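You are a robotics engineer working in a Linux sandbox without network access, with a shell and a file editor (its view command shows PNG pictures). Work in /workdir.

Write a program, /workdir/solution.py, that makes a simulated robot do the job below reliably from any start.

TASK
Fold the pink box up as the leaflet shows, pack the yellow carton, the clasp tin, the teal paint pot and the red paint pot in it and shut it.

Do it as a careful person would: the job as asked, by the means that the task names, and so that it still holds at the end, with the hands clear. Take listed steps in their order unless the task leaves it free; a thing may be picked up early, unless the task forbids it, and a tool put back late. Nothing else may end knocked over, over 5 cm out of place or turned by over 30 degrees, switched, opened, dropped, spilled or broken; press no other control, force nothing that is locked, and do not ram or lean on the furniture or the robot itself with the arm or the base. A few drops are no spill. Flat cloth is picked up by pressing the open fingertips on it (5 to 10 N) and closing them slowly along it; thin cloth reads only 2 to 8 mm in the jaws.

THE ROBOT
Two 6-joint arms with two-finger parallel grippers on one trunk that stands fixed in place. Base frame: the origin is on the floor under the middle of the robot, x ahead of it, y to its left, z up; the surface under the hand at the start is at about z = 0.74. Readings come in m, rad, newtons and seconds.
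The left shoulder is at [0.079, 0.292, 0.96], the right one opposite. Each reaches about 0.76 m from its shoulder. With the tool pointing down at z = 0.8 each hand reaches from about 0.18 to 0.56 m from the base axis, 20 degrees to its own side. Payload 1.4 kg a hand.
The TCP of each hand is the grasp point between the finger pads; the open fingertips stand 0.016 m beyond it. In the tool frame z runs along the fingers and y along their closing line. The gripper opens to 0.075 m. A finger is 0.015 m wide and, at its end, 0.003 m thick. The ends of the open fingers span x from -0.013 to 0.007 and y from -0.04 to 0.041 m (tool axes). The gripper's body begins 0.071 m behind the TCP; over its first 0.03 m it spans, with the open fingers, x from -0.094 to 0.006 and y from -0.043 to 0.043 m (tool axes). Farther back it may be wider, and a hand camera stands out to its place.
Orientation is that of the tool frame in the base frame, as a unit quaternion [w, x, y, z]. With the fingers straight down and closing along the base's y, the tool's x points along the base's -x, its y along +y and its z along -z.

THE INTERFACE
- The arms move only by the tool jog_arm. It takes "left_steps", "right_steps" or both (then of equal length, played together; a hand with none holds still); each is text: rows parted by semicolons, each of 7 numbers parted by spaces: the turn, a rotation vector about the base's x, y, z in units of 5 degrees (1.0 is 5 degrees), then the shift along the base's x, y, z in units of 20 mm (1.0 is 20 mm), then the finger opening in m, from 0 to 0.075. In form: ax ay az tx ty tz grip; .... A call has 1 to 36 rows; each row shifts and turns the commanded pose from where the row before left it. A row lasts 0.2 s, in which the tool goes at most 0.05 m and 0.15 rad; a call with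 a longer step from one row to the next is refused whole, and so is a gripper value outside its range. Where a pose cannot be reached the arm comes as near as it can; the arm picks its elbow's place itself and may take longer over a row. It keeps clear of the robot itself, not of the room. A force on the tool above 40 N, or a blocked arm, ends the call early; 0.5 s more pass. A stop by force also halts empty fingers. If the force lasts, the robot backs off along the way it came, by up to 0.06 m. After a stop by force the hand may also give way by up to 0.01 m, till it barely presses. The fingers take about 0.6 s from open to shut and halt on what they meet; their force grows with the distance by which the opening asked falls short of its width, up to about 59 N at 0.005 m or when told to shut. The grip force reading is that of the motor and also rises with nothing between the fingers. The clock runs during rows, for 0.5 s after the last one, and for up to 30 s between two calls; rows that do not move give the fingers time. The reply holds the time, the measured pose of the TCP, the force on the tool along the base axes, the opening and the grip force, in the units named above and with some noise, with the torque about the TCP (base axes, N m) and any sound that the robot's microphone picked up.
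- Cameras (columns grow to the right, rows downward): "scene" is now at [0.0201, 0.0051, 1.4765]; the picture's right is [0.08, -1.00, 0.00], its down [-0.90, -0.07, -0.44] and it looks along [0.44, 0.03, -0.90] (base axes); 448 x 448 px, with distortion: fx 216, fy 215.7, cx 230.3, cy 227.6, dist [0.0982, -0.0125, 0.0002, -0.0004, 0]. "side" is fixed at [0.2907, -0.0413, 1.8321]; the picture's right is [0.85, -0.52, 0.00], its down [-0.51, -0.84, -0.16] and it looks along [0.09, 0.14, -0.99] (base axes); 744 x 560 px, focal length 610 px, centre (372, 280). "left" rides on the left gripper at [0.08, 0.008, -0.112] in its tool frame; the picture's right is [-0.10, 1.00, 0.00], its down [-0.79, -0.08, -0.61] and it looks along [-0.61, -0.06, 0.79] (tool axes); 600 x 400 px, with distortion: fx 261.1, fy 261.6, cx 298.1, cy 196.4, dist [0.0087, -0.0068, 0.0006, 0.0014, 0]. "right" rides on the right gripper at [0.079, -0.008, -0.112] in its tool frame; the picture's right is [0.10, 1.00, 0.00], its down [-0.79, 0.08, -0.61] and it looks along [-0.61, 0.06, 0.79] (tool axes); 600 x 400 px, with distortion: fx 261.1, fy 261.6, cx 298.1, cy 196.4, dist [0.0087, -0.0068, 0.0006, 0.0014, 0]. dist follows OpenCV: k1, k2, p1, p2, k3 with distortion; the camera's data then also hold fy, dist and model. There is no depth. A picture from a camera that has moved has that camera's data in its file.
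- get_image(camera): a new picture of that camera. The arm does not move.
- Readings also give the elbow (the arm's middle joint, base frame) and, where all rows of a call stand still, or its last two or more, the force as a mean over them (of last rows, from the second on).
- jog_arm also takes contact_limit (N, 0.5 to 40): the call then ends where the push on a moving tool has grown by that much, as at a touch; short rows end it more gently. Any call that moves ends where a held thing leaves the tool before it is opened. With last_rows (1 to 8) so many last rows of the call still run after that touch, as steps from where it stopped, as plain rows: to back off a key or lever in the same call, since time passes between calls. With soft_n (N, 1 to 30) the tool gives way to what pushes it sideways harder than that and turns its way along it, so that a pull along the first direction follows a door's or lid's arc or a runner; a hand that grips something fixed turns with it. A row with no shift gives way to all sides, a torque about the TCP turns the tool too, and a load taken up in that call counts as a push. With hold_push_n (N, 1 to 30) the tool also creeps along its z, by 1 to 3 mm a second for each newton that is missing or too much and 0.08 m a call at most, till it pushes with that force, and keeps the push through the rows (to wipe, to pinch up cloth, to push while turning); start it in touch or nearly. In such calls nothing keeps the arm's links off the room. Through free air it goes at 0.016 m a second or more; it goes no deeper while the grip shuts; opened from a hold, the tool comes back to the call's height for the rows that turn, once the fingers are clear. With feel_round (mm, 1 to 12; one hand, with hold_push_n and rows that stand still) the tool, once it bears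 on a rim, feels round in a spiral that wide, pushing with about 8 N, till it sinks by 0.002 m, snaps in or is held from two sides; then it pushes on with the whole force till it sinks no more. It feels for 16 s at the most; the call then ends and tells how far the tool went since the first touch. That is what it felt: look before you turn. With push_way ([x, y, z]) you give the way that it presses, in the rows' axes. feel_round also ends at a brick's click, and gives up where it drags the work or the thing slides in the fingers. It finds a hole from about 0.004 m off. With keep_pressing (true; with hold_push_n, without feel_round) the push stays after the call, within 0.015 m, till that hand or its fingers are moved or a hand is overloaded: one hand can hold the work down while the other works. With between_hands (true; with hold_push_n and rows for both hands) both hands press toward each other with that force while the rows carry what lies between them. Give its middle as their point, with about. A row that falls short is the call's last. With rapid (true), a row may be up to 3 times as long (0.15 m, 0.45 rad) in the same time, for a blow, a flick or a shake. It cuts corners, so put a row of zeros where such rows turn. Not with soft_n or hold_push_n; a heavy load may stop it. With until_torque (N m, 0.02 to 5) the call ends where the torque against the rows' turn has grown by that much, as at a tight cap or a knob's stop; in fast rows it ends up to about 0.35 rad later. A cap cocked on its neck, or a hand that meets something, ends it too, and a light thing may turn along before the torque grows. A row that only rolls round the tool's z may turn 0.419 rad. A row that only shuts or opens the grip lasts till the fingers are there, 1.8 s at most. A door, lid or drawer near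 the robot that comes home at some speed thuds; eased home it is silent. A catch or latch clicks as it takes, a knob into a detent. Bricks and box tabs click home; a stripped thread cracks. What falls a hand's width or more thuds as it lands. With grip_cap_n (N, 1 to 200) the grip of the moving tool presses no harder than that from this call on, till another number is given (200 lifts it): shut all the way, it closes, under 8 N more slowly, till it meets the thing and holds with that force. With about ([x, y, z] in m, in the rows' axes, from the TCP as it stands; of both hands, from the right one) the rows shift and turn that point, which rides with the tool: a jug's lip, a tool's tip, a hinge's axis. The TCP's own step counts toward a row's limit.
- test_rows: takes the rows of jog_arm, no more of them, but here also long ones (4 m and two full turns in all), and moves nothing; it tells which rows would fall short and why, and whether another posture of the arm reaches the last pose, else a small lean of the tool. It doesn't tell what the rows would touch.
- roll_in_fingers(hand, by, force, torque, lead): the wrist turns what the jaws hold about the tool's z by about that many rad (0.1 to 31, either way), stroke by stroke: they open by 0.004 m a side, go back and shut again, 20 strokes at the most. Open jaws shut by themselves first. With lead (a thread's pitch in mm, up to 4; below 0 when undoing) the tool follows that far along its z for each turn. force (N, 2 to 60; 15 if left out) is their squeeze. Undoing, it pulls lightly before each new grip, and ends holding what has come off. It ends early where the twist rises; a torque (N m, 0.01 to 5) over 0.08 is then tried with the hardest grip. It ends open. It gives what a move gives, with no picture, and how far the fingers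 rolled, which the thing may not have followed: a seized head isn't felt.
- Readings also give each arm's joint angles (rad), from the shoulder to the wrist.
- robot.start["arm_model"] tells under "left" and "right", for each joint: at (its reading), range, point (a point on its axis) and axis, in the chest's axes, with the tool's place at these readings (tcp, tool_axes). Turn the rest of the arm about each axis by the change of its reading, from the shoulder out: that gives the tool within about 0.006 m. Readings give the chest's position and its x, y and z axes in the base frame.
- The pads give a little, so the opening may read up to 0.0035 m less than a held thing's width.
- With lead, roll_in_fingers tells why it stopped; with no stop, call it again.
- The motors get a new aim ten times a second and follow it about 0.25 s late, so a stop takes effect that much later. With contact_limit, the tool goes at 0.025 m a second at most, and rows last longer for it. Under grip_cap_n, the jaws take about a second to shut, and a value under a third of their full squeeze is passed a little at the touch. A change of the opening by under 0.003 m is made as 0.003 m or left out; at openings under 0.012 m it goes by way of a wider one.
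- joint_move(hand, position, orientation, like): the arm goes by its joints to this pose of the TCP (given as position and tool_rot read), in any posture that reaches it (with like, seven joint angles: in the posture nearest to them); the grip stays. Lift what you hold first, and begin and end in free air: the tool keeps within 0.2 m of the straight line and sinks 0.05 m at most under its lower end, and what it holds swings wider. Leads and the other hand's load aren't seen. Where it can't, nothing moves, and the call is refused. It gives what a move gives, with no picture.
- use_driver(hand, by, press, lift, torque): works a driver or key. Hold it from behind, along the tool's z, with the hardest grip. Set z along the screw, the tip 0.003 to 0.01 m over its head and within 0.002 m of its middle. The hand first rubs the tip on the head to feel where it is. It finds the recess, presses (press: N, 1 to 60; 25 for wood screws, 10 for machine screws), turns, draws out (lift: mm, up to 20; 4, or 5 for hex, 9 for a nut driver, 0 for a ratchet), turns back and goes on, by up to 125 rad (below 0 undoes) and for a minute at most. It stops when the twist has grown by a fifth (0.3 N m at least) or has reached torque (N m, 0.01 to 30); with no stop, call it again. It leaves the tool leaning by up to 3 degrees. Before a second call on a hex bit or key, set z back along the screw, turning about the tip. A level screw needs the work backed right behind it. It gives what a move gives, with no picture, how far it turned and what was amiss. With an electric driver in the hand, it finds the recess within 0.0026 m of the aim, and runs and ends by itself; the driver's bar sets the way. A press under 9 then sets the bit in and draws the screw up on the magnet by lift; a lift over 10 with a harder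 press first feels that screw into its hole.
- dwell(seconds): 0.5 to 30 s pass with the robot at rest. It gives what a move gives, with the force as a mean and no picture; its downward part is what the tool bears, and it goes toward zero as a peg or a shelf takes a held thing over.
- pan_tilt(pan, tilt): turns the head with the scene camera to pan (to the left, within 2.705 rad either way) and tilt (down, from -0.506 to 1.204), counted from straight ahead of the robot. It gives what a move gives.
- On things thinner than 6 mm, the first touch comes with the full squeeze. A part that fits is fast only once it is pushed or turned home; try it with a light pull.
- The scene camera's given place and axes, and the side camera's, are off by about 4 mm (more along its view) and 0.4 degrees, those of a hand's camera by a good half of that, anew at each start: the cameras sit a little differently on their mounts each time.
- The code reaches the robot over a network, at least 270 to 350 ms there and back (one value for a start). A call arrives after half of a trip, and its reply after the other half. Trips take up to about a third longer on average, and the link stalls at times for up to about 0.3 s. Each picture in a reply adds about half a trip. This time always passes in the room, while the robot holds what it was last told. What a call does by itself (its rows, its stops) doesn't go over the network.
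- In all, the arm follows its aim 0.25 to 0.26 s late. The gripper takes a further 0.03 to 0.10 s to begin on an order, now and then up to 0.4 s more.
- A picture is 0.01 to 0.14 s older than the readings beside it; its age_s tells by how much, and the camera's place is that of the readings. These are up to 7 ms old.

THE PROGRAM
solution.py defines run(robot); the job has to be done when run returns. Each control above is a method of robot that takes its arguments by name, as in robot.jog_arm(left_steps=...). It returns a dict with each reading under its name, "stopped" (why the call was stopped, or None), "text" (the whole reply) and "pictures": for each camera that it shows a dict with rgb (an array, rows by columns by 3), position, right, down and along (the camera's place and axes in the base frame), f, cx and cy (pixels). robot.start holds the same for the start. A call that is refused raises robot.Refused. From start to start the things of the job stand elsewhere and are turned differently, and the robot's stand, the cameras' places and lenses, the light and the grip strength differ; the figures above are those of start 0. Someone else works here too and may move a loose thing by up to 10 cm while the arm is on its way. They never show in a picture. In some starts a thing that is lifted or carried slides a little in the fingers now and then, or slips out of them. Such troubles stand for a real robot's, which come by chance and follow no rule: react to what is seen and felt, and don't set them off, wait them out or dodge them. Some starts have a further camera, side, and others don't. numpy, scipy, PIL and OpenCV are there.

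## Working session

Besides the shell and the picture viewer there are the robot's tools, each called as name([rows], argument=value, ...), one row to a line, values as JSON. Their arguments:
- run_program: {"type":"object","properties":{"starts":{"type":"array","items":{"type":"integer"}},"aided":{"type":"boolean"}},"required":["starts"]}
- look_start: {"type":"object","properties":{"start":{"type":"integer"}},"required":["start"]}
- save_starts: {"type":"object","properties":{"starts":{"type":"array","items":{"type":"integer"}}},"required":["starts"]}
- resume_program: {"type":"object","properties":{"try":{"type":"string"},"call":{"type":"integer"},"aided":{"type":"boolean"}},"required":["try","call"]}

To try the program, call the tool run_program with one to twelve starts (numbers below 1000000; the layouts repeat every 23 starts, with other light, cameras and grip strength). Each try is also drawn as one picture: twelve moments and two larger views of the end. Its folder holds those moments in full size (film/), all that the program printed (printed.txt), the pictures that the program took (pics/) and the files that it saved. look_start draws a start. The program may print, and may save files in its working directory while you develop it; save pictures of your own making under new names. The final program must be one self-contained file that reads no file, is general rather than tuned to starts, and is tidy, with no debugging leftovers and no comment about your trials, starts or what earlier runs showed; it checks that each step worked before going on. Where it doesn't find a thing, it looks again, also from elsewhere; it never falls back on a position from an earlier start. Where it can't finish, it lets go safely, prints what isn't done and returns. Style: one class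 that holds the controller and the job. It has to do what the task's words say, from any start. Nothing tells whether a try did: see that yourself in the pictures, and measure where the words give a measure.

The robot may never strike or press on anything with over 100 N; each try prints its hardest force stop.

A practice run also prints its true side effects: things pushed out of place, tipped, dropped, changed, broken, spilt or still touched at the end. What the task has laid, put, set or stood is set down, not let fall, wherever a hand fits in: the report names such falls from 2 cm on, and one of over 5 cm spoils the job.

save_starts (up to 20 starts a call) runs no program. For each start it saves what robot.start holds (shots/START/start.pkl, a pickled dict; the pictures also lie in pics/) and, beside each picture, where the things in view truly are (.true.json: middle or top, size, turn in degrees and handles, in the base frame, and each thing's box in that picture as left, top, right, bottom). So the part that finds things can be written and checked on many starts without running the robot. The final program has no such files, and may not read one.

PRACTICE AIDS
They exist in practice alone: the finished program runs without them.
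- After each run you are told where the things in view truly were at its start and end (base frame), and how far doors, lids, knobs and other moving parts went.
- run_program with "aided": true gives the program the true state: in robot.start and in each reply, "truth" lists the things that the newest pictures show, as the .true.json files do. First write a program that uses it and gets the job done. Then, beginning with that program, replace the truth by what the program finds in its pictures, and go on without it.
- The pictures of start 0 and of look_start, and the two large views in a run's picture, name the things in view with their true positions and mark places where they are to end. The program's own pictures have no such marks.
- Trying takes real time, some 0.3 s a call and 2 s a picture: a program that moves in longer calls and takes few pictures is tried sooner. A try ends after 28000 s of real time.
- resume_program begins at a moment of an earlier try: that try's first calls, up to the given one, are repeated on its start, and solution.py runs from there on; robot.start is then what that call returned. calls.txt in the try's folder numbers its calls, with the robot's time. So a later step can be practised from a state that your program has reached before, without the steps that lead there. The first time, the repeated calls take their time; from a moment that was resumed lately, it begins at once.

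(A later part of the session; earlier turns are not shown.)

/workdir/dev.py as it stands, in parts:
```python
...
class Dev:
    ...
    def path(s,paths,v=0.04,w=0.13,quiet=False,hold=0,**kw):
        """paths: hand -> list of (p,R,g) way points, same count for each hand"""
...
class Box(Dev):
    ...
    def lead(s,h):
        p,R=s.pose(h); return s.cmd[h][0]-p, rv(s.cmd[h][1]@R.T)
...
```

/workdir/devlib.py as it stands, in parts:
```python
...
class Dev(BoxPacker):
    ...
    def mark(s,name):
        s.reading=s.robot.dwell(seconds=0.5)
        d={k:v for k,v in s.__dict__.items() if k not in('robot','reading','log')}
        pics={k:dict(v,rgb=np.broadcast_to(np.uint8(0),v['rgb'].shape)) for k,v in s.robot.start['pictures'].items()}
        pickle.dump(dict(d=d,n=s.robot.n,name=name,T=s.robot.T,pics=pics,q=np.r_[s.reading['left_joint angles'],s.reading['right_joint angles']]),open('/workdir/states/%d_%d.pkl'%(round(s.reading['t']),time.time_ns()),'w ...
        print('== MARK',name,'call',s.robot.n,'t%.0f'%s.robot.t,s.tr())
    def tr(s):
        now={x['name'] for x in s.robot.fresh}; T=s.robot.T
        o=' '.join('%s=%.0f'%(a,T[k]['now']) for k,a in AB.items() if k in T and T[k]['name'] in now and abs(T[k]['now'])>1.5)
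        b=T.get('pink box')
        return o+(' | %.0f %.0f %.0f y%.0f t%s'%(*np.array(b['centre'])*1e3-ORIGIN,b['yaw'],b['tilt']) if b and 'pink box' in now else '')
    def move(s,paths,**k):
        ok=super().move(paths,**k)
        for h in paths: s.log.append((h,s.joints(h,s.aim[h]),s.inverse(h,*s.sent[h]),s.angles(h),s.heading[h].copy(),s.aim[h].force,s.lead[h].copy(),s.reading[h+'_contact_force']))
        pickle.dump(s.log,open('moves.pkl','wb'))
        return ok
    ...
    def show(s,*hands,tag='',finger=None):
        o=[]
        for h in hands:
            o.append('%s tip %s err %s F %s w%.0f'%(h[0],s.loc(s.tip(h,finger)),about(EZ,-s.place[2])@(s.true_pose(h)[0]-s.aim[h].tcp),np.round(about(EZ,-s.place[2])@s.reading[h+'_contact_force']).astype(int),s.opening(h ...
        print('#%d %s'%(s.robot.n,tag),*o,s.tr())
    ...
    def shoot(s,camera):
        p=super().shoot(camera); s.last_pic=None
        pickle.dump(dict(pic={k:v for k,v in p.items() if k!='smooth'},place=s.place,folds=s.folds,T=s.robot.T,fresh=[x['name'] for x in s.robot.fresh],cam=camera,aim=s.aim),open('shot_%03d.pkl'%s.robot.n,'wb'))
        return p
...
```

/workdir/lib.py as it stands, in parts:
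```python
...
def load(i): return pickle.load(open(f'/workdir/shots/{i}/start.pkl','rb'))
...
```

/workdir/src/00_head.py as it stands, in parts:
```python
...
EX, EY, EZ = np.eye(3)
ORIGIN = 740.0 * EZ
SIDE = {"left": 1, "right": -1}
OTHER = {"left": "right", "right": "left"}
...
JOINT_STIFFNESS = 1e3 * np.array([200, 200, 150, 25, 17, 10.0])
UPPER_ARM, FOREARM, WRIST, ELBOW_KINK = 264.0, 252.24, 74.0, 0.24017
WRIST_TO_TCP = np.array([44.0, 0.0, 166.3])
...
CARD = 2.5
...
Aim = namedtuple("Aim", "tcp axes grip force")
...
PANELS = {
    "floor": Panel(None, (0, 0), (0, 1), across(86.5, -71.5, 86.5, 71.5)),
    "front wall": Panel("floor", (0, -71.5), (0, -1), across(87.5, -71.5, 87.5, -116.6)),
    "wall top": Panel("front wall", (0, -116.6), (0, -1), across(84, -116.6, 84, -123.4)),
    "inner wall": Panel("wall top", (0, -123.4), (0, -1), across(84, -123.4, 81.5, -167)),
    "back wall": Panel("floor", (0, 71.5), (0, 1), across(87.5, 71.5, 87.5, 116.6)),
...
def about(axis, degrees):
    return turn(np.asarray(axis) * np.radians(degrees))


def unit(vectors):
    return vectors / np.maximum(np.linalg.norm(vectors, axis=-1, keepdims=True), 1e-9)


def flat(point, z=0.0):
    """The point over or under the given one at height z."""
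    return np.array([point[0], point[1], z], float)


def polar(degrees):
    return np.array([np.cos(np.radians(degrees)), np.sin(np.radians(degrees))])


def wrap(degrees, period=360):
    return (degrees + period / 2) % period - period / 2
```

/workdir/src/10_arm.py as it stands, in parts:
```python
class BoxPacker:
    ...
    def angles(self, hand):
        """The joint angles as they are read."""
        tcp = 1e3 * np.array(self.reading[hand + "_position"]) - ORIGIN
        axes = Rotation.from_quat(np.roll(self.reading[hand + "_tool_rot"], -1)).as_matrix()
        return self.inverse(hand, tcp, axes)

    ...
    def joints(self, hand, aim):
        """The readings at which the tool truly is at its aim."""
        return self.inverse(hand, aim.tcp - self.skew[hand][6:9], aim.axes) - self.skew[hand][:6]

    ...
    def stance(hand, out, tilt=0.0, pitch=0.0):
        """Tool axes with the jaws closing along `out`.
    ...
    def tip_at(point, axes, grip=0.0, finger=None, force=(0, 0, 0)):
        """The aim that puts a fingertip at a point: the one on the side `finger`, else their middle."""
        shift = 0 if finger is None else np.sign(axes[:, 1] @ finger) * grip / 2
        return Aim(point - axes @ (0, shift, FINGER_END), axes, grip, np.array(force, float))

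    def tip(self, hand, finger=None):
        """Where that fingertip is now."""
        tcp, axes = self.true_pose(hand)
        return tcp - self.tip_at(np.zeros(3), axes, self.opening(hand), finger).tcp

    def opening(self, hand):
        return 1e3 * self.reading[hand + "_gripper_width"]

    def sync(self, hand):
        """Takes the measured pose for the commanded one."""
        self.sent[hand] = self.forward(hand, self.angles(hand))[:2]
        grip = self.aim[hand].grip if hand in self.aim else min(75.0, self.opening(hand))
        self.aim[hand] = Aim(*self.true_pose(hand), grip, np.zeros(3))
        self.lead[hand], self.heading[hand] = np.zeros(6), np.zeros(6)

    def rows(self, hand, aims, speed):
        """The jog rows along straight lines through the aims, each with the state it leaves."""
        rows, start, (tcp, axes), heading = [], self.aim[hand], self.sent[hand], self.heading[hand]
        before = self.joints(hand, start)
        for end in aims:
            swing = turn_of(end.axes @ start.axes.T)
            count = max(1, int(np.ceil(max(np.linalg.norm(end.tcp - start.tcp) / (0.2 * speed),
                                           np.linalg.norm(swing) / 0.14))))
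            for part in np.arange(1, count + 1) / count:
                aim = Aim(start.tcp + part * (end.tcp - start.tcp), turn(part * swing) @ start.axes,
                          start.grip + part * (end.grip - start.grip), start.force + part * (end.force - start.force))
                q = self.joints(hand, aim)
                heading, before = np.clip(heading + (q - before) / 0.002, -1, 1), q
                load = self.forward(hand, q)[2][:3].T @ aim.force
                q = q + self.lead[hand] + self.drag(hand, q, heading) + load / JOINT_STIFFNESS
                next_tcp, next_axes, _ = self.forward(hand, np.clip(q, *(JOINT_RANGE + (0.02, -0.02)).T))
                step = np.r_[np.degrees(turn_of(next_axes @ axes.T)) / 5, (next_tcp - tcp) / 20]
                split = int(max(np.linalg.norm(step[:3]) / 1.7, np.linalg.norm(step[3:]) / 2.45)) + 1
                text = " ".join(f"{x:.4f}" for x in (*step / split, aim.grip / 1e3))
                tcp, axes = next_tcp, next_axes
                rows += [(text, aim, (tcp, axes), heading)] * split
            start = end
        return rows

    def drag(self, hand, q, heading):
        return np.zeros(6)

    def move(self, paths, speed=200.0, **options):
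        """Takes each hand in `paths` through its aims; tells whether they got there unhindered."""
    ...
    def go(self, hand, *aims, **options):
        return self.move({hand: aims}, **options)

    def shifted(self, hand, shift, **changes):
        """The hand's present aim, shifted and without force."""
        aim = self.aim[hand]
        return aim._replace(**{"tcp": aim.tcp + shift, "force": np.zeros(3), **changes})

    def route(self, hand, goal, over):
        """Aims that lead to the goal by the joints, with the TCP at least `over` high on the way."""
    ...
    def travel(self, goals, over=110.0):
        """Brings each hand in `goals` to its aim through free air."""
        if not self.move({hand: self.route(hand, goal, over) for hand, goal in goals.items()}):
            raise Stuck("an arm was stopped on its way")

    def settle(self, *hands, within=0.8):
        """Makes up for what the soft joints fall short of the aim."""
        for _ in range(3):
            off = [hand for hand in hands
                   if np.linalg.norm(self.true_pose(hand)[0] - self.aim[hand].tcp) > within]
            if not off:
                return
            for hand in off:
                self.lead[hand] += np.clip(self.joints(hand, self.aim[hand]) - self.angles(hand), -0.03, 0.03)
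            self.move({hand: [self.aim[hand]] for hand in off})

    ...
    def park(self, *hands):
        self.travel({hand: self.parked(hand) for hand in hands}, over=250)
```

run_program(starts=[1,2], aided=true)

```text
start 1: the program ran to its end; ended at 76 s after 38 calls; force stops 0; side effects: none; picture: runs/017_start1/film.png
truly, at the start (base frame, m): pink box middle [0.461, 0.035, 0.741], turned -91.0 degrees; yellow carton middle [0.366, -0.161, 0.753], turned -152.0 degrees; pink box inside top [0.462, 0.035, 0.743], turned -91.0 degrees; clasp tin middle [0.68, -0.177, 0.751], turned 92.0 degrees; teal paint pot middle [0.405, 0.264, 0.756], turned -136.0 degrees; red paint pot middle [0.564, 0.198, 0.756], turned 179.0 degrees; folded t-shirt middle [0.45, -0.513, 0.771], turned -89.0 degrees; folded t-shirt middle [0.441, -0.51, 0.75], turned -91.0 degrees; pink box left front ear middle [0.367, 0.146, 0.741], turned to -0.0 degrees (shut 90.0, open 0.0); pink box inner wall middle [0.315, 0.039, 0.741], turned to 0.0 degrees (shut 90.0, open 0.0); pink box wall top middle [0.341, 0.038, 0.741], turned to -0.0 degrees (shut 90.0, open 0.0); pink box front wall middle [0.367, 0.037, 0.741], turned to -0.0 degrees (shut 90.0, open 0.0); pink box left side middle [0.464, 0.144, 0.741], turned to 0.0 degrees (shut 90.0, open 0.0); pink box right front ear middle [0.361, -0.072, 0.741], turned to -0.0 degrees (shut 90.0, open 0.0); pink box left back ear middle [0.557, 0.141, 0.741], turned to 0.0 degrees (shut 90.0, open 0.0); green clay dish middle [0.34, 0.476, 0.751], turned -90.0 degrees
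truly, at the end (base frame, m): pink box middle [0.461, 0.035, 0.741], turned -91.0 degrees; yellow carton middle [0.366, -0.161, 0.753], turned -152.0 degrees; pink box inside top [0.462, 0.035, 0.743], turned -91.0 degrees; clasp tin middle [0.68, -0.177, 0.751], turned 92.0 degrees; teal paint pot middle [0.405, 0.264, 0.756], turned -136.0 degrees; red paint pot middle [0.564, 0.198, 0.756], turned 179.0 degrees; pink box left front ear middle [0.367, 0.146, 0.741], turned to -0.0 degrees (shut 90.0, open 0.0); green clay dish middle [0.34, 0.476, 0.751], turned -90.0 degrees; pink box right front ear middle [0.361, -0.072, 0.741], turned to -0.0 degrees (shut 90.0, open 0.0); pink box inner wall middle [0.315, 0.039, 0.741], turned to 0.0 degrees (shut 90.0, open 0.0); pink box left side middle [0.464, 0.144, 0.741], turned to 0.0 degrees (shut 90.0, open 0.0); pink box wall top middle [0.341, 0.038, 0.741], turned to -0.0 degrees (shut 90.0, open 0.0); pink box front wall middle [0.367, 0.037, 0.741], turned to -0.0 degrees (shut 90.0, open 0.0); folded t-shirt middle [0.45, -0.513, 0.771], turned -89.0 degrees; pink clay dish middle [0.34, 0.564, 0.751], turned -90.0 degrees; pink box right side middle [0.458, -0.074, 0.741], turned to 0.0 degrees (shut 90.0, open 0.0)
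truly, parts that move: pink box left front ear turns from 90 (shut) to 0 (open) degrees: -0 at the start, -0 to -0 on the way, -0 at the end; pink box inner wall turns from 90 (shut) to 0 (open) degrees: 0 at the start, 0 to 0 on the way, 0 at the end; pink box wall top turns from 90 (shut) to 0 (open) degrees: -0 at the start, -0 to -0 on the way, -0 at the end; pink box front wall turns from 90 (shut) to 0 (open) degrees: -0 at the start, -0 to -0 on the way, -0 at the end; pink box left side turns from 90 (shut) to 0 (open) degrees: 0 at the start, 0 to 0 on the way, 0 at the end; pink box right front ear turns from 90 (shut) to 0 (open) degrees: -0 at the start, -0 to -0 on the way, -0 at the end; pink box left back ear turns from 90 (shut) to 0 (open) degrees: 0 at the start, 0 to 0 on the way, 0 at the end; pink box right side turns from 90 (shut) to 0 (open) degrees: 0 at the start, 0 to 0 on the way, 0 at the end
(np.float64(0.9018193499335414), 276) [459.7  32.1 -91.7]
[276, 178, 205, 159, 178, 138, 178, 232, 213, 187, 162, 168, 167, 128, 262, 209, 196] [459.8  33.4 -91.4] [0.461, 0.035, 0.741] -91.0
left [ 0.1 -0.1  0.8 -2.6  0.5  0.8] [-7.7 -0.3  0.9  2.5 -0.6 -4.9] [-0.  0.  0.]
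right [-0.3 -0.   0.7  0.8 -1.2 -1.7] [ 5.1 -3.4 -2.   1.   2.2 -3.1] [-0.  -0.1 -0.1]
[1.3 1.  1.6 0.3 0.8 1.2 0.4 0.7 1.4 0.9 2.3 0.7 1.2 0.9 0.6 1.2]
== MARK cal call 38 t76  | 461 35 1 y-91 t0

start 2: the program ran to its end; ended at 74 s after 38 calls; force stops 0; side effects: none; picture: runs/017_start2/film.png
truly, at the start (base frame, m): pink box middle [0.422, -0.108, 0.741], turned -71.0 degrees; yellow carton middle [0.358, -0.302, 0.753], turned 151.0 degrees; pink box inside top [0.423, -0.108, 0.743], turned -71.0 degrees; clasp tin middle [0.526, -0.367, 0.751], turned -172.0 degrees; teal paint pot middle [0.354, 0.064, 0.756], turned 128.0 degrees; red paint pot middle [0.516, 0.096, 0.756], turned -149.0 degrees; pink box right front ear middle [0.365, -0.242, 0.741], turned to -0.0 degrees (shut 90.0, open 0.0); pink box wall top middle [0.308, -0.147, 0.741], turned to -0.0 degrees (shut 90.0, open 0.0); pink box inner wall middle [0.284, -0.155, 0.741], turned to 0.0 degrees (shut 90.0, open 0.0); pink box front wall middle [0.332, -0.138, 0.741], turned to -0.0 degrees (shut 90.0, open 0.0); pink box right side middle [0.457, -0.211, 0.741], turned to 0.0 degrees (shut 90.0, open 0.0); pink box left front ear middle [0.295, -0.036, 0.741], turned to -0.0 degrees (shut 90.0, open 0.0); pink box left side middle [0.386, -0.005, 0.741], turned to 0.0 degrees (shut 90.0, open 0.0); pink box right back ear middle [0.545, -0.181, 0.741], turned to 0.0 degrees (shut 90.0, open 0.0); pink box left back ear middle [0.475, 0.025, 0.741], turned to 0.0 degrees (shut 90.0, open 0.0); pink box back wall middle [0.511, -0.078, 0.741], turned to -0.0 degrees (shut 90.0, open 0.0)
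truly, at the end (base frame, m): pink box middle [0.422, -0.108, 0.741], turned -71.0 degrees; yellow carton middle [0.358, -0.302, 0.753], turned 151.0 degrees; pink box inside top [0.423, -0.108, 0.743], turned -71.0 degrees; clasp tin middle [0.526, -0.367, 0.751], turned -172.0 degrees; teal paint pot middle [0.354, 0.064, 0.756], turned 128.0 degrees; red paint pot middle [0.516, 0.096, 0.756], turned -149.0 degrees; green clay dish middle [0.29, 0.326, 0.751], turned -90.0 degrees; price tag middle [0.375, 0.37, 0.765], turned -90.0 degrees; pink box right front ear middle [0.365, -0.242, 0.741], turned to -0.0 degrees (shut 90.0, open 0.0); pink clay dish middle [0.29, 0.414, 0.751], turned -90.0 degrees; pink box inner wall middle [0.284, -0.155, 0.741], turned to 0.0 degrees (shut 90.0, open 0.0); pink box wall top middle [0.308, -0.147, 0.741], turned to -0.0 degrees (shut 90.0, open 0.0); card holder middle [0.375, 0.37, 0.747], turned -90.0 degrees; stepped side panel middle [0.5, 0.332, 0.854], turned -90.0 degrees; pink box front wall middle [0.332, -0.138, 0.741], turned to -0.0 degrees (shut 90.0, open 0.0); stepped side panel middle [0.5, 0.408, 0.854], turned -90.0 degrees
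truly, parts that move: pink box right front ear turns from 90 (shut) to 0 (open) degrees: -0 at the start, -0 to -0 on the way, -0 at the end; pink box wall top turns from 90 (shut) to 0 (open) degrees: -0 at the start, -0 to -0 on the way, -0 at the end; pink box inner wall turns from 90 (shut) to 0 (open) degrees: 0 at the start, 0 to 0 on the way, 0 at the end; pink box front wall turns from 90 (shut) to 0 (open) degrees: -0 at the start, -0 to -0 on the way, -0 at the end; pink box right side turns from 90 (shut) to 0 (open) degrees: 0 at the start, 0 to 0 on the way, 0 at the end; pink box left front ear turns from 90 (shut) to 0 (open) degrees: -0 at the start, -0 to -0 on the way, -0 at the end; pink box left side turns from 90 (shut) to 0 (open) degrees: 0 at the start, 0 to 0 on the way, 0 at the end; pink box right back ear turns from 90 (shut) to 0 (open) degrees: 0 at the start, 0 to 0 on the way, 0 at the end
(np.float64(0.8740171746163536), 278) [ 426.8 -106.4  -71.1]
[278, 204, 176, 188, 129, 110, 160, 127, 175, 139, 167, 119, 136, 154, 212, 171, 135] [ 427.6 -107.4  -71.2] [0.422, -0.108, 0.741] -71.0
left [ 0.4 -0.2  0.2 -3.6  2.1  1.3] [-9.4  0.6 -0.7 -3.  -0.6 -0.2] [-0.1  0.  -0. ]
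right [ 0.5 -0.1  0.2 -3.1  1.6 -1.6] [-5.1  2.2  0.1 -1.   1.2  0.5] [-0.2  0.2 -0.1]
[0.6 0.4 0.7 0.7 0.9 0.7 1.4 1.  0.6 0.5 0.8 0.7 0.7 0.5 1.9 0.7]
== MARK cal call 38 t74  | 422 -108 1 y-71 t0
```

View /workdir/runs/017_start1/cal.png

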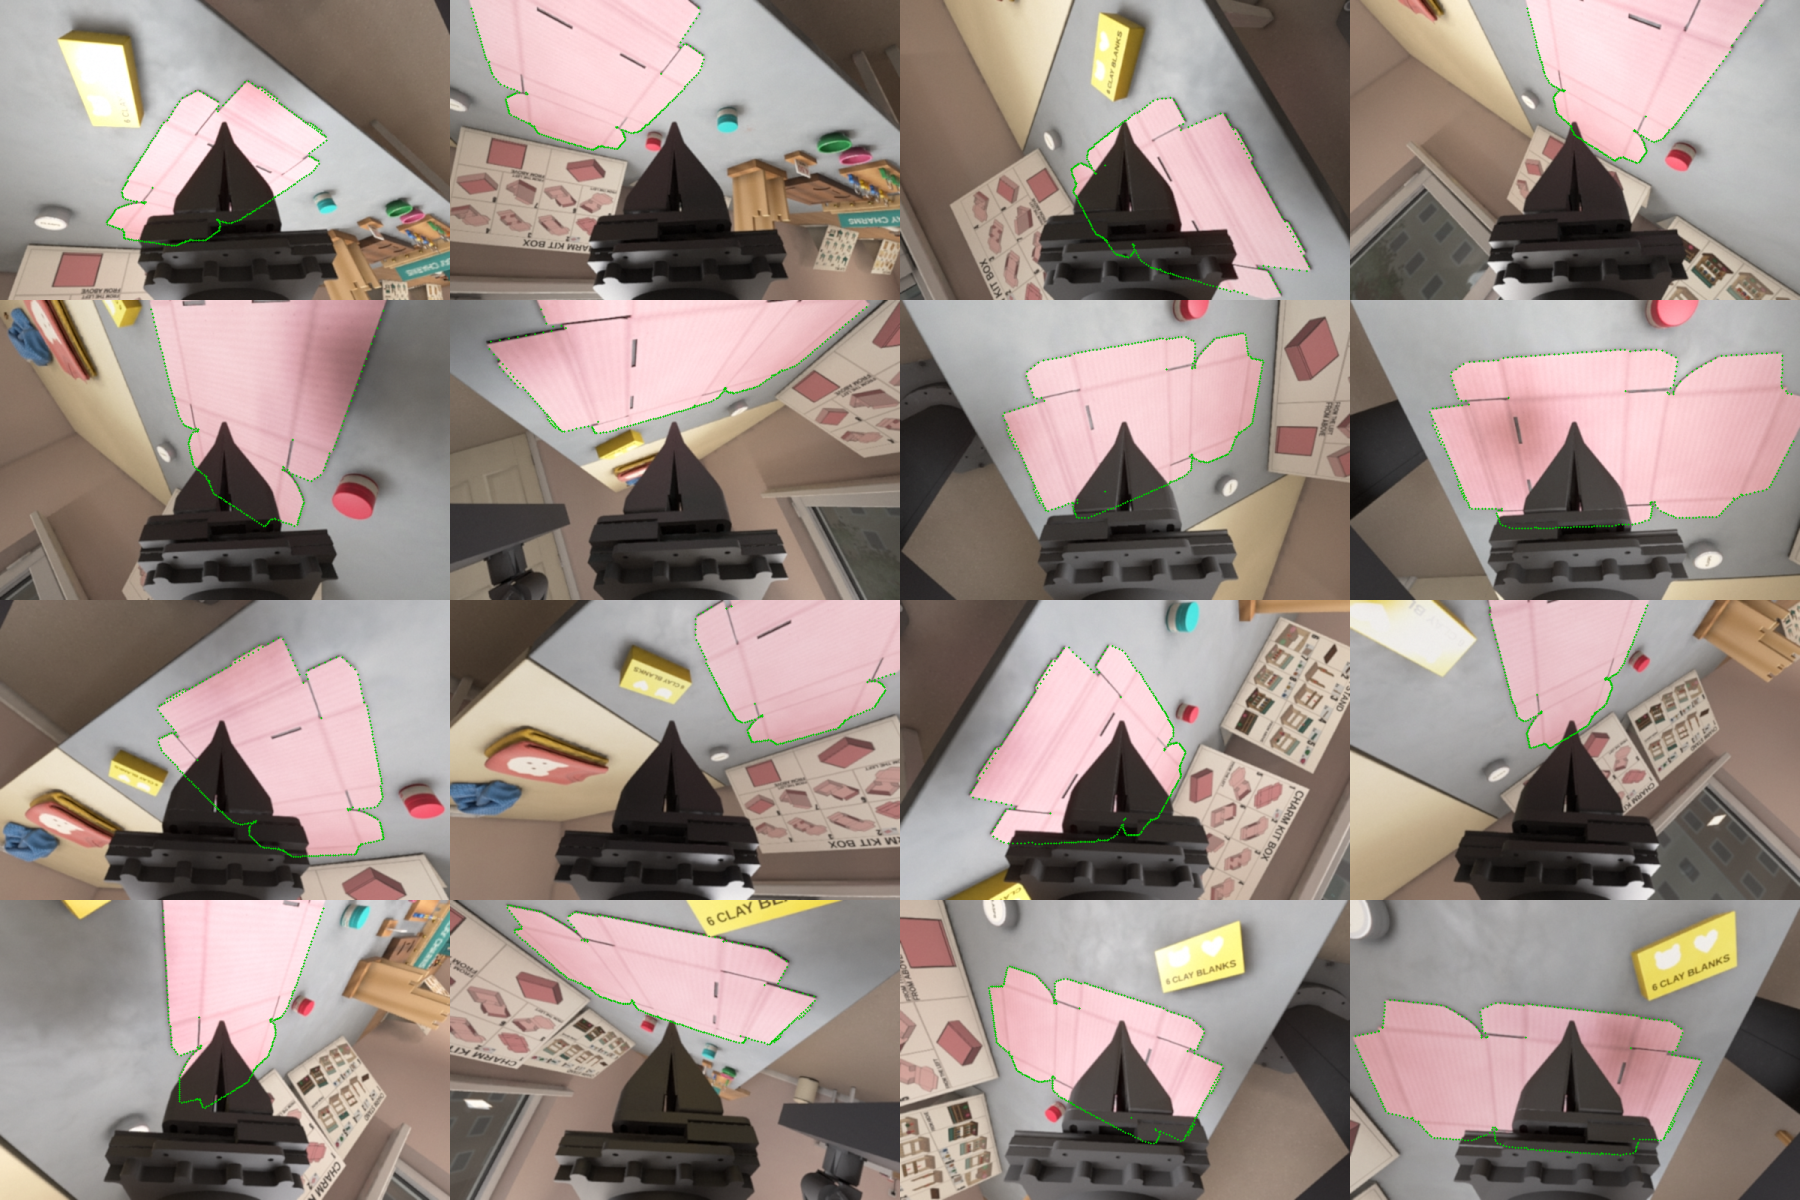

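```bash
cd /workdir && cat > t1.py <<'E'
from devlib import *
import matplotlib; matplotlib.use('Agg'); import matplotlib.pyplot as plt
fig,ax=plt.subplots(2,6,figsize=(18,6))
for r,f in enumerate(sorted(glob.glob('runs/017*/moves.pkl'))):
    L=pickle.load(open(f,'rb'))
    for h,m in (('left','o'),('right','x')):
        A=np.array([[x[1],x[2],x[3],x[4]] for x in L if x[0]==h])
        for j in range(6): ax[r,j].scatter(A[:,0,j],(A[:,1,j]-A[:,2,j])*1e3,c=A[:,3,j],cmap='coolwarm',marker=m,vmin=-1,vmax=1); ax[r,j].grid(True)
plt.tight_layout(); plt.savefig('v/a.png',dpi=80)
E
python3 t1.py
```

```text
Traceback (most recent call last):
  File "/workdir/t1.py", line 2, in <module>
    import matplotlib; matplotlib.use('Agg'); import matplotlib.pyplot as plt
    ^^^^^^^^^^^^^^^^^
ModuleNotFoundError: No module named 'matplotlib'
```

```bash
cd /workdir && cat > t1.py <<'E'
from devlib import *
for r,f in enumerate(sorted(glob.glob('runs/017*/moves.pkl'))):
    L=pickle.load(open(f,'rb'))
    for h in SIDE:
        A=np.array([[x[1],x[2],x[3],x[4]] for x in L if x[0]==h])
        for j in range(6):
            e=(A[:,1,j]-A[:,2,j])*1e3; H=A[:,3,j]; (f_,b),*_=np.linalg.lstsq(np.c_[H,H*0+1],e,rcond=None)
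            print(r,h[0],j,'f %.1f b %.1f res %.1f'%(f_,b,np.std(e-f_*H-b)),' + ',np.round(e[H>0]),' - ',np.round(e[H<0]))
E
python3 t1.py
```

```text
0 l 0 f 1.5 b 2.3 res 3.7  +  [5. 7. 1. 2.]  -  [ 5.  1. -6. -4.  4.  5.]
0 l 1 f 5.5 b 5.8 res 3.1  +  [14. 14.  9.  9. 10.]  -  [-5.  7.  1. -2.  1.]
0 l 2 f 3.1 b -5.2 res 4.5  +  [ 6. -4. -6. -5. -1.]  -  [-11.   1. -12. -10. -10.]
0 l 3 f 4.4 b 2.2 res 5.5  +  [ 2.  3. 11. 14.  6.  4.]  -  [ -2.  -2. -12.   7.]
0 l 4 f 3.6 b -1.9 res 2.9  +  [ 1. -0.  2.  1.  5.]  -  [ -1. -10. -10.  -4.  -3.]
0 l 5 f 8.0 b 3.2 res 4.2  +  [ 9. 12. 13.]  -  [ -1.  -1. -11. -13.  -6.   0.  -2.]
0 r 0 f -0.7 b -1.2 res 5.3  +  [-10.   4.   3.  -3.  -4.]  -  [ 7.  3.  0. -5. -8.]
0 r 1 f -0.1 b 1.5 res 3.5  +  [-5. -1.  6.  6.  0.]  -  [ 0.  1. -1.  2.  6.]
0 r 2 f 0.2 b 1.2 res 6.4  +  [-5.  2. 12. -1. -1.]  -  [15.  2. -4. -5. -2.]
0 r 3 f 4.5 b -2.6 res 6.3  +  [-7. -2.  7.  5.  7.  1.]  -  [  5. -10. -17.  -7.]
0 r 4 f 4.1 b -2.2 res 3.1  +  [-2.  6.  5. -2.  3.]  -  [ -3.  -9. -11.  -3.  -6.]
0 r 5 f 3.8 b -0.1 res 5.2  +  [-2. 11.  9. -4.]  -  [  3.  -4.  -3.  -7.  -1. -11.]
1 l 0 f 0.5 b -1.1 res 1.5  +  [-1. -3. -1.  2.]  -  [-2. -0. -2. -1. -1. -5.]
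1 l 1 f 1.4 b 1.5 res 2.7  +  [1. 5. 6. 2. 2. 1.]  -  [-2.  5. -4.  2.]
1 l 2 f 1.3 b -2.9 res 4.7  +  [ -1.   2. -13.   2.   1.   4.  -5.]  -  [-6. -5. -2.]
1 l 3 f 6.3 b 1.2 res 4.3  +  [ 8. 12.  4. 11.  2.  5.  7.]  -  [ -5.  -1. -12.]
1 l 4 f 4.9 b -1.4 res 2.5  +  [-1.  4.  7.  8.  0.]  -  [-5. -6. -6. -7. -9.]
1 l 5 f 5.4 b -1.5 res 2.2  +  [3. 7. 1.]  -  [-10.  -7.  -4.  -6.  -4. -10.  -7.]
1 r 0 f 0.7 b -0.2 res 1.2  +  [-1. -1.  3.  1.  1. -0.]  -  [-0. -1. -0. -2.]
1 r 1 f 2.8 b 1.2 res 2.9  +  [4. 7. 2.]  -  [-7.  1. -5. -3.  3. -0.  0.]
1 r 2 f 3.0 b -4.4 res 4.9  +  [ 5. -1. -6.  2.  6. -7. -7.]  -  [-12.  -8.  -3.]
1 r 3 f 4.4 b 4.1 res 5.1  +  [ 7. 10.  2. 15.]  -  [  3.  -3.   5.  -2. -10.   5.]
1 r 4 f 5.5 b -1.2 res 2.1  +  [ 4.  3.  1. 10.  5.  3.  4.]  -  [-7. -5. -8.]
1 r 5 f 4.8 b -0.3 res 3.6  +  [2. 0. 9. 5. 6.]  -  [-9. -1.  1. -7. -9.]
```

```bash
cd /workdir && python3 - <<'E'
s=open('src/10_arm.py').read()
s=s.replace("""    def drag(self, hand, q, heading):
        return np.zeros(6)

""","").replace("self.drag(hand, q, heading)","JOINT_FRICTION * heading")
s=s.replace("""                self.lead[hand] += np.clip(self.joints(hand, self.aim[hand]) - self.angles(hand), -0.03, 0.03)
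""","""                short = np.clip(self.joints(hand, self.aim[hand]) - self.angles(hand), -0.03, 0.03)
                self.lead[hand] += short
                self.heading[hand] = np.where(np.abs(short) > 0.001, np.sign(short), self.heading[hand])
""")
s=s.replace("""        self.lead[hand], self.heading[hand] = np.zeros(6), np.zeros(6)
""","""        self.lead[hand], self.heading[hand] = np.zeros(6), np.zeros(6)
""")
s=s.replace('''        if not self.move({hand: self.route(hand, goal, over) for hand, goal in goals.items()}):
''','''        for hand in goals:
            self.lead[hand] = np.zeros(6)
        if not self.move({hand: self.route(hand, goal, over) for hand, goal in goals.items()}):
''')
open('src/10_arm.py','w').write(s)
s=open('src/00_head.py').read()
s=s.replace("UPPER_ARM, FOREARM","JOINT_FRICTION = 1e-3 * np.array([0.7, 1.5, 1.5, 4.5, 4.5, 5.0])\nUPPER_ARM, FOREARM",1)
open('src/00_head.py','w').write(s)
E
cat > src/30_fold.py <<'E'

    # ------------------------------------------------------------------ working on the card

    def look(self, hand, u, v, folds=None, height=150.0, place=(8, 3), reaches=(20, 12, 8, 5, 3, 3)):
        """Looks at the box from over one of its points, and updates its place and the given folds."""
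        point = self.spot(u, v)
        pitch = np.clip((point[0] - 400) / 6, 0, 35)
        axes = self.stance(hand, EY, pitch=pitch)
        tcp = flat(point, height) - EX * (2.2 * pitch)
        self.travel({hand: Aim(flat((max(tcp[0], 270), tcp[1]), height), axes, 0.0, np.zeros(3))})
        _, self.place, self.folds, _, agree = self.fit(self.shoot(hand), place=place, folds=folds, reaches=reaches)
        return agree

    def press(self, spots, force, over=110.0):
        """Sets each hand's shut fingertips on its point, with its tool axes, and bears down."""
        self.travel({hand: self.tip_at(point + 10 * EZ, axes) for hand, (point, axes) in spots.items()}, over)
        self.settle(*spots, within=1.5)
        self.move({hand: [self.tip_at(point, axes), self.tip_at(point, axes), self.tip_at(point, axes, force=-force * EZ)]
                   for hand, (point, axes) in spots.items()}, speed=40)

    def let_go(self, *hands, rise=60.0):
        self.move({hand: [self.shifted(hand, 0 * EZ), self.shifted(hand, 8 * EZ), self.shifted(hand, rise * EZ)]
                   for hand in hands})

    def slide(self, goal, pivot=0.0):
        """One stroke that draws the flat blank towards a place, with a fingertip of each hand on it."""
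        swing = wrap(goal[2] - self.place[2])
        start = self.spot(0, pivot)
        end = flat(goal) + about(EZ, goal[2]) @ EY * pivot

        def spot(hand, part):
            arm = about(EZ, swing * (part - 0.5)) @ EY * 100 * SIDE[hand]
            return start + part * (end - start) + arm + CARD * EZ, self.stance(hand, EY, 10 * SIDE[hand], 10)

        self.press({hand: spot(hand, 0) for hand in SIDE}, 6)
        self.move({hand: [self.tip_at(*spot(hand, part), force=-6 * EZ) for part in np.linspace(0.1, 1, 10)]
                   for hand in SIDE}, speed=60)
        self.let_go(*SIDE)
        self.place = np.array(goal, float)

    def crease(self, name):
        """Middle of the crease of a panel whose parent lies flat, and the way out from it."""
        panel = PANELS[name]
        return self.spot(*panel.crease, CARD / 2), self.way(*panel.out)

    def on_arc(self, name, radius, angle):
        """The point of a panel's underside at a distance from its crease, and the way it folds there."""
        middle, out = self.crease(name)
        cos, sin = polar(angle)
        normal = EZ * cos - out * sin
        return middle + radius * (out * cos + EZ * sin) - CARD / 2 * normal, normal

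    def pitch_for(self, point):
        """How far forward a hand has to point to work at a place."""
        return float(np.clip((point[0] - 470) / 5, 0, 35))

    def prebend(self, hand, name, span, far_angle=0.0):
        """Starts a crease: one hand holds the panel down, the other lifts the card by its far edge."""
        middle, out = self.crease(name)
        lifter, pitch = OTHER[hand], self.pitch_for(middle)

        def lifting(angle, back=0.0, push=0.0, down=0.0):
            cos, sin = polar(angle)
            along = EZ * sin - out * cos
            axes = self.stance(lifter, -out, 12 + angle / 2, pitch)
            return self.tip_at(middle + (span + back) * along - 0.5 * EZ, axes, 50, -out, -push * along - down * EZ)

        self.travel({lifter: self.tip_at(lifting(0, 10).tcp + 25 * EZ, lifting(0).axes, 50)})
        self.press({hand: (middle + 13 * out + CARD / 2 * EZ, self.stance(hand, out, 15, pitch))}, 20)
        self.go(lifter, lifting(0, 10)._replace(tcp=lifting(0, 10).tcp + 6 * EZ))
        self.settle(lifter, within=1.5)
        self.go(lifter, lifting(0, 10), lifting(0, 8, down=2), lifting(0, 0, 1, 2), lifting(0, 0, 6, 2), speed=30)
        self.show(hand, lifter, tag="edge", finger=-out)
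        self.go(lifter, *(lifting(angle, 0, 6) for angle in (2, 4, 7, 10)), speed=40)
        self.show(lifter, tag="10", finger=-out)
        self.go(lifter, *(lifting(angle, 0, 6) for angle in range(15, 51, 5)), speed=90)
        self.show(hand, lifter, tag="top", finger=-out)
        self.go(lifter, *(lifting(angle, 0, 5) for angle in range(45, 11, -5)), speed=120)
        self.move({hand: [self.shifted(hand, 0 * EZ), self.shifted(hand, 30 * EZ)],
                   lifter: [lifting(10, 0, 5), lifting(5, 0, 4), lifting(1.5, 0, 3), lifting(1.5, 15)]}, speed=80)

    def bend(self, hand, name, length, rest, goal, force=4.5):
        """Folds a panel from the angle at which it rests to `goal`, with a finger from underneath."""
        middle, out = self.crease(name)
        axes = self.stance(hand, out, 42, self.pitch_for(middle))

        def pushing(radius, angle, push=force):
            point, normal = self.on_arc(name, radius, angle)
            return self.tip_at(flat(point, max(point[2], 3)), axes, 30, out, push * normal)

        if rest < 25:
            start = pushing(length + 10, 0, 0)
            self.travel({hand: start._replace(tcp=start.tcp + 5 * EZ)})
            self.settle(hand, within=1.5)
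            self.go(hand, start, pushing(length - 9, 0, 0)._replace(force=-2 * out - EZ), speed=30)
            self.show(hand, tag="under", finger=out)
            self.go(hand, *(pushing(length - 10, angle, force * 0.7) for angle in range(10, 71, 10)), speed=40)
            self.show(hand, tag="70", finger=out)
            self.go(hand, pushing(length - 8, 45, 0), pushing(length - 2, 20, 0), pushing(length + 4, 10, 0), speed=60)
            rest = 30
        else:
            self.travel({hand: pushing(length + 10, max(rest - 50, 10), 0)})
        radius = length - 16
        self.go(hand, pushing(radius, max(rest - 40, 10), 0),
                *(pushing(radius, angle) for angle in np.arange(goal, rest - 5, -12)[::-1]), speed=40)
        self.show(hand, tag="goal", finger=out)
        for _ in range(2):
            offset = self.tip(hand, out) - middle
            reached = np.degrees(np.arctan2(offset[2], offset @ out) + CARD / 2 / np.linalg.norm(offset))
            print("reached", reached)
            if reached > goal - 3:
                break
            self.settle(hand)
            self.show(hand, tag="more", finger=out)
        self.go(hand, *(pushing(radius + 4, angle, 0) for angle in np.arange(goal - 15, 0.66 * (goal - 23) - 15, -15)),
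                speed=60)
E
cat >> devlib.py <<'E'
def relocate(d,name,hand,to):
    """dev only: move an item by truth"""
    t=d.robot.T[name]; p=np.array(t['centre'])*1e3-ORIGIN; h=t['size'][2]*1e3; w=t['size'][1]*1e3
    base=np.array([60,300*SIDE[hand],0]); rad=unit(flat(p-base)); pitch=np.clip((np.linalg.norm(flat(p-base))-440)/5,0,38)
    out=about(EZ,t['yaw'])@EY if 'carton' in name else np.cross(EZ,rad)
    R=d.stance(hand,out,0,pitch); a=d.tip_at(flat(p,5),R,min(75,w+24))
    if pitch>5: a=a._replace(tcp=flat(p,max(h/2,17)))
    d.travel({hand:a._replace(tcp=a.tcp+30*EZ)}); d.settle(hand,within=2); d.go(hand,a,speed=80)
    g=a._replace(grip=0); d.go(hand,g,grip_cap_n=15); w2=d.opening(hand)
    to=flat(to,a.tcp[2]); b=g._replace(tcp=to+1*EZ,axes=d.stance(hand,EY,0,pitch))
    d.travel({hand:b._replace(tcp=to+12*EZ)},over=80); d.go(hand,b,speed=40); d.go(hand,b._replace(grip=min(75,w+20)),grip_cap_n=200); d.let_go(hand)
    print(name,'w %.1f'%w2,'->',d.robot.T[name]['centre'],d.robot.T[name]['tilt'])
E
cat > solution.py <<'E'
import sys; sys.path.insert(0,'/workdir')
from devlib import *
def run(robot):
    d=Dev(robot)
    relocate(d,'yellow carton','right',(300,-350)); relocate(d,'clasp tin','right',(460,-340)); d.park('right')
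    relocate(d,'teal paint pot','left',(290,330)); relocate(d,'red paint pot','left',(440,350)); d.park('left')
    d.mark('items')
    d.slide((390,10,-90)); d.show('left','right'); d.park('left'); print(d.look('right',0,0),d.place,d.tr())
    d.mark('slid')
    d.prebend('left','left side',218.5); d.let_go(*SIDE); d.show()
    d.prebend('right','right side',218.5); d.let_go(*SIDE); d.show()
    d.park('left'); print(d.look('right',0,0,{'left side':10,'right side':10}),d.place,d.folds['left side'],d.folds['right side'],d.tr())
    d.mark('prebent')
E
```

```text
(no output)
```

resume_program(try="017_start1", call=38, aided=true)

```text
start 1: the program ran to its end; ended at 224 s after 79 calls; force stops 0; side effects: none; picture: runs/018_start1/film.png
truly, at the start (base frame, m): pink box middle [0.461, 0.035, 0.741], turned -91.0 degrees; yellow carton middle [0.366, -0.161, 0.753], turned -152.0 degrees; pink box inside top [0.462, 0.035, 0.743], turned -91.0 degrees; clasp tin middle [0.68, -0.177, 0.751], turned 92.0 degrees; teal paint pot middle [0.405, 0.264, 0.756], turned -136.0 degrees; red paint pot middle [0.564, 0.198, 0.756], turned 179.0 degrees; folded t-shirt middle [0.45, -0.513, 0.771], turned -89.0 degrees; folded t-shirt middle [0.441, -0.51, 0.75], turned -91.0 degrees; pink box left front ear middle [0.367, 0.146, 0.741], turned to -0.0 degrees (shut 90.0, open 0.0); pink box inner wall middle [0.315, 0.039, 0.741], turned to 0.0 degrees (shut 90.0, open 0.0); pink box wall top middle [0.341, 0.038, 0.741], turned to -0.0 degrees (shut 90.0, open 0.0); pink box front wall middle [0.367, 0.037, 0.741], turned to -0.0 degrees (shut 90.0, open 0.0); pink box left side middle [0.464, 0.144, 0.741], turned to 0.0 degrees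 (shut 90.0, open 0.0); pink box right front ear middle [0.361, -0.072, 0.741], turned to -0.0 degrees (shut 90.0, open 0.0); pink box left back ear middle [0.557, 0.141, 0.741], turned to 0.0 degrees (shut 90.0, open 0.0); green clay dish middle [0.34, 0.476, 0.751], turned -90.0 degrees
truly, at the end (base frame, m): pink box middle [0.413, 0.015, 0.742], turned -92.0 degrees; yellow carton middle [0.3, -0.346, 0.753], turned 180.0 degrees; pink box inside top [0.415, 0.015, 0.743], turned -92.0 degrees; clasp tin middle [0.458, -0.337, 0.751], turned 81.0 degrees; teal paint pot middle [0.29, 0.329, 0.756], turned -131.0 degrees; red paint pot middle [0.442, 0.352, 0.756], turned -170.0 degrees; pink box front wall middle [0.319, 0.019, 0.742], turned to 0.1 degrees (shut 90.0, open 0.0); pink box back wall middle [0.507, 0.011, 0.742], turned to 0.0 degrees (shut 90.0, open 0.0); pink box left side middle [0.418, 0.124, 0.741], turned to 0.0 degrees (shut 90.0, open 0.0); pink box right side middle [0.408, -0.094, 0.741], turned to -0.0 degrees (shut 90.0, open 0.0); pink box wall top middle [0.293, 0.02, 0.742], turned to -0.0 degrees (shut 90.0, open 0.0); pink box inner wall middle [0.267, 0.021, 0.742], turned to -0.0 degrees (shut 90.0, open 0.0); pink box left front ear middle [0.321, 0.128, 0.742], turned to 0.1 degrees (shut 90.0, open 0.0); pink box right front ear middle [0.312, -0.09, 0.742], turned to 0.1 degrees (shut 90.0, open 0.0); pink box left back ear middle [0.511, 0.12, 0.742], turned to 0.5 degrees (shut 90.0, open 0.0); pink box right back ear middle [0.502, -0.098, 0.742], turned to 0.5 degrees (shut 90.0, open 0.0)
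truly, parts that move: pink box left front ear turns from 90 (shut) to 0 (open) degrees: -0 at the start, -0 to 0.1 on the way, 0.1 at the end; pink box inner wall turns from 90 (shut) to 0 (open) degrees: 0 at the start, 0 to 0 on the way, -0 at the end; pink box wall top turns from 90 (shut) to 0 (open) degrees: -0 at the start, -0 to -0 on the way, -0 at the end; pink box front wall turns from 90 (shut) to 0 (open) degrees: -0 at the start, -0 to 0.1 on the way, 0.1 at the end; pink box left side turns from 90 (shut) to 0 (open) degrees: 0 at the start, 0 to 0 on the way, 0 at the end; pink box right front ear turns from 90 (shut) to 0 (open) degrees: -0 at the start, -0 to 0.1 on the way, 0.1 at the end; pink box left back ear turns from 90 (shut) to 0 (open) degrees: 0 at the start, 0 to 0.5 on the way, 0.5 at the end; pink box right side turns from 90 (shut) to 0 (open) degrees: 0 at the start, 0 to 0 on the way, -0 at the end
resumed cal # 38 dq -0.0018
yellow carton w 47.4 -> [0.3, -0.346, 0.753] 0
clasp tin w 48.2 -> [0.458, -0.337, 0.751] 0
teal paint pot w 33.1 -> [0.29, 0.329, 0.756] 0
red paint pot w 33.0 -> [0.442, 0.352, 0.756] 0
== MARK items call 74 t146  | 461 35 1 y-91 t0
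#81  l tip [-101.     0.3   60.3] err [-0.8  1.6 -2.2] F [-1  1 -3] w0 r tip [101.3   3.3  58.5] err [ 1.3  1.9 -4. ] F [ 0  0 -3] w0  | 413 16 1 y-92 t0
145 [413.1  14.7 -92.6]  | 413 16 1 y-92 t0
== MARK slid call 85 t166  | 413 16 1 y-92 t0
#96 edge l tip [-102.    -3.2   -4.1] err [-2.4 -3.1 -6.6] F [-3  2 26] w0 r tip [118.   -1.1   1.8] err [-13.1  -1.    1.9] F [ 3 -3  1] w50  | 413 16 2 y-92 t0
#97 10 r tip [115.5  -0.5  40. ] err [-12.2  -0.4   2.1] F [-1  0 -2] w50  | 413 16 2 y-92 t0
#98 top l tip [-101.9   -3.3   -4.1] err [-2.3 -3.2 -6.6] F [-3  2 26] w0 r tip [ 52.7   0.2 162.7] err [-1.5  0.1 -5.6] F [ 1  1 -2] w50  | 413 16 1 y-92 t0
#101   | 413 15 1 y-92 t0
#108 edge r tip [104.5  -5.6  -4.1] err [ 5.  -5.2 -6.6] F [ 3  2 24] w0 l tip [-116.4   -0.7    2.1] err [14.5 -0.5  2.3] F [-2 -6  2] w50  | 413 15 2 y-92 t0
#109 10 l tip [-114.6   -1.4   40. ] err [12.9 -1.1  2.2] F [ 0  0 -1] w50  | 413 15 1 y-92 t0
#110 top r tip [104.5  -5.8  -4.2] err [ 5.  -5.4 -6.7] F [ 2  2 22] w0 l tip [-51.5  -1.7 164.5] err [ 2.5 -1.5 -3.8] F [-1 -2  0] w50  | 413 15 1 y-92 t0
#113   | 413 15 2 y-92 t0
143 [413.7  14.  -92.4] 1.3607701037327 -0.15101222450000046  | 413 15 2 y-92 t0
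== MARK prebent call 117 t224  | 413 15 2 y-92 t0
```

```bash
cd /workdir && python3 - <<'E'
s=open('src/30_fold.py').read()
s=s.replace('''        self.go(lifter, lifting(0, 10)._replace(tcp=lifting(0, 10).tcp + 6 * EZ))
        self.settle(lifter, within=1.5)
        self.go(lifter, lifting(0, 10), lifting(0, 8, down=2), lifting(0, 0, 1, 2), lifting(0, 0, 6, 2), speed=30)
''','''        self.go(lifter, lifting(0, 6)._replace(tcp=lifting(0, 6).tcp + 6 * EZ))
        self.settle(lifter)
        self.go(lifter, lifting(0, 6), lifting(0, 6, down=7), speed=30)
        self.show(lifter, tag="down", finger=-out)
        self.go(lifter, lifting(0, 3, 3, 7), lifting(0, 0, 6, 7), lifting(0, 0, 9, 7), speed=30)
        self.show(lifter, tag="in", finger=-out)
        self.go(lifter, lifting(0, 0, 6, 4), speed=30)
''')
s=s.replace('''        self.press({hand: spot(hand, 0) for hand in SIDE}, 6)
        self.move({hand: [self.tip_at(*spot(hand, part), force=-6 * EZ) for part in np.linspace(0.1, 1, 10)]
                   for hand in SIDE}, speed=60)
''','''        def drawing(hand, part):
            heading = unit(spot(hand, part + 0.01)[0] - spot(hand, part)[0])
            return self.tip_at(*spot(hand, part), force=10 * (0.4 * heading - EZ))

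        self.press({hand: spot(hand, 0) for hand in SIDE}, 10)
        self.move({hand: [drawing(hand, part) for part in np.linspace(0, 1, 11)] for hand in SIDE}, speed=60)
        self.show(*SIDE, tag="slid")
''')
open('src/30_fold.py','w').write(s)
E
cat > solution.py <<'E'
import sys; sys.path.insert(0,'/workdir')
from devlib import *
def run(robot):
    d=Dev(robot)
    d.slide((390,10,-90)); d.park('left'); print(d.look('right',0,0),d.place,d.tr())
    d.mark('slid')
    d.prebend('left','left side',218.5); d.let_go(*SIDE); d.show()
    d.prebend('right','right side',218.5); d.let_go(*SIDE); d.show()
    d.park('left'); print(d.look('right',0,0,{'left side':10,'right side':10}),d.place,d.folds['left side'],d.folds['right side'],d.tr())
    d.mark('prebent')
E
grep -n "dwell" runs/018_start1/calls.txt
```

```text
38:38 75.9 s dwell
74:74 146.0 s dwell
85:85 166.2 s dwell
117:117 223.9 s dwell
```

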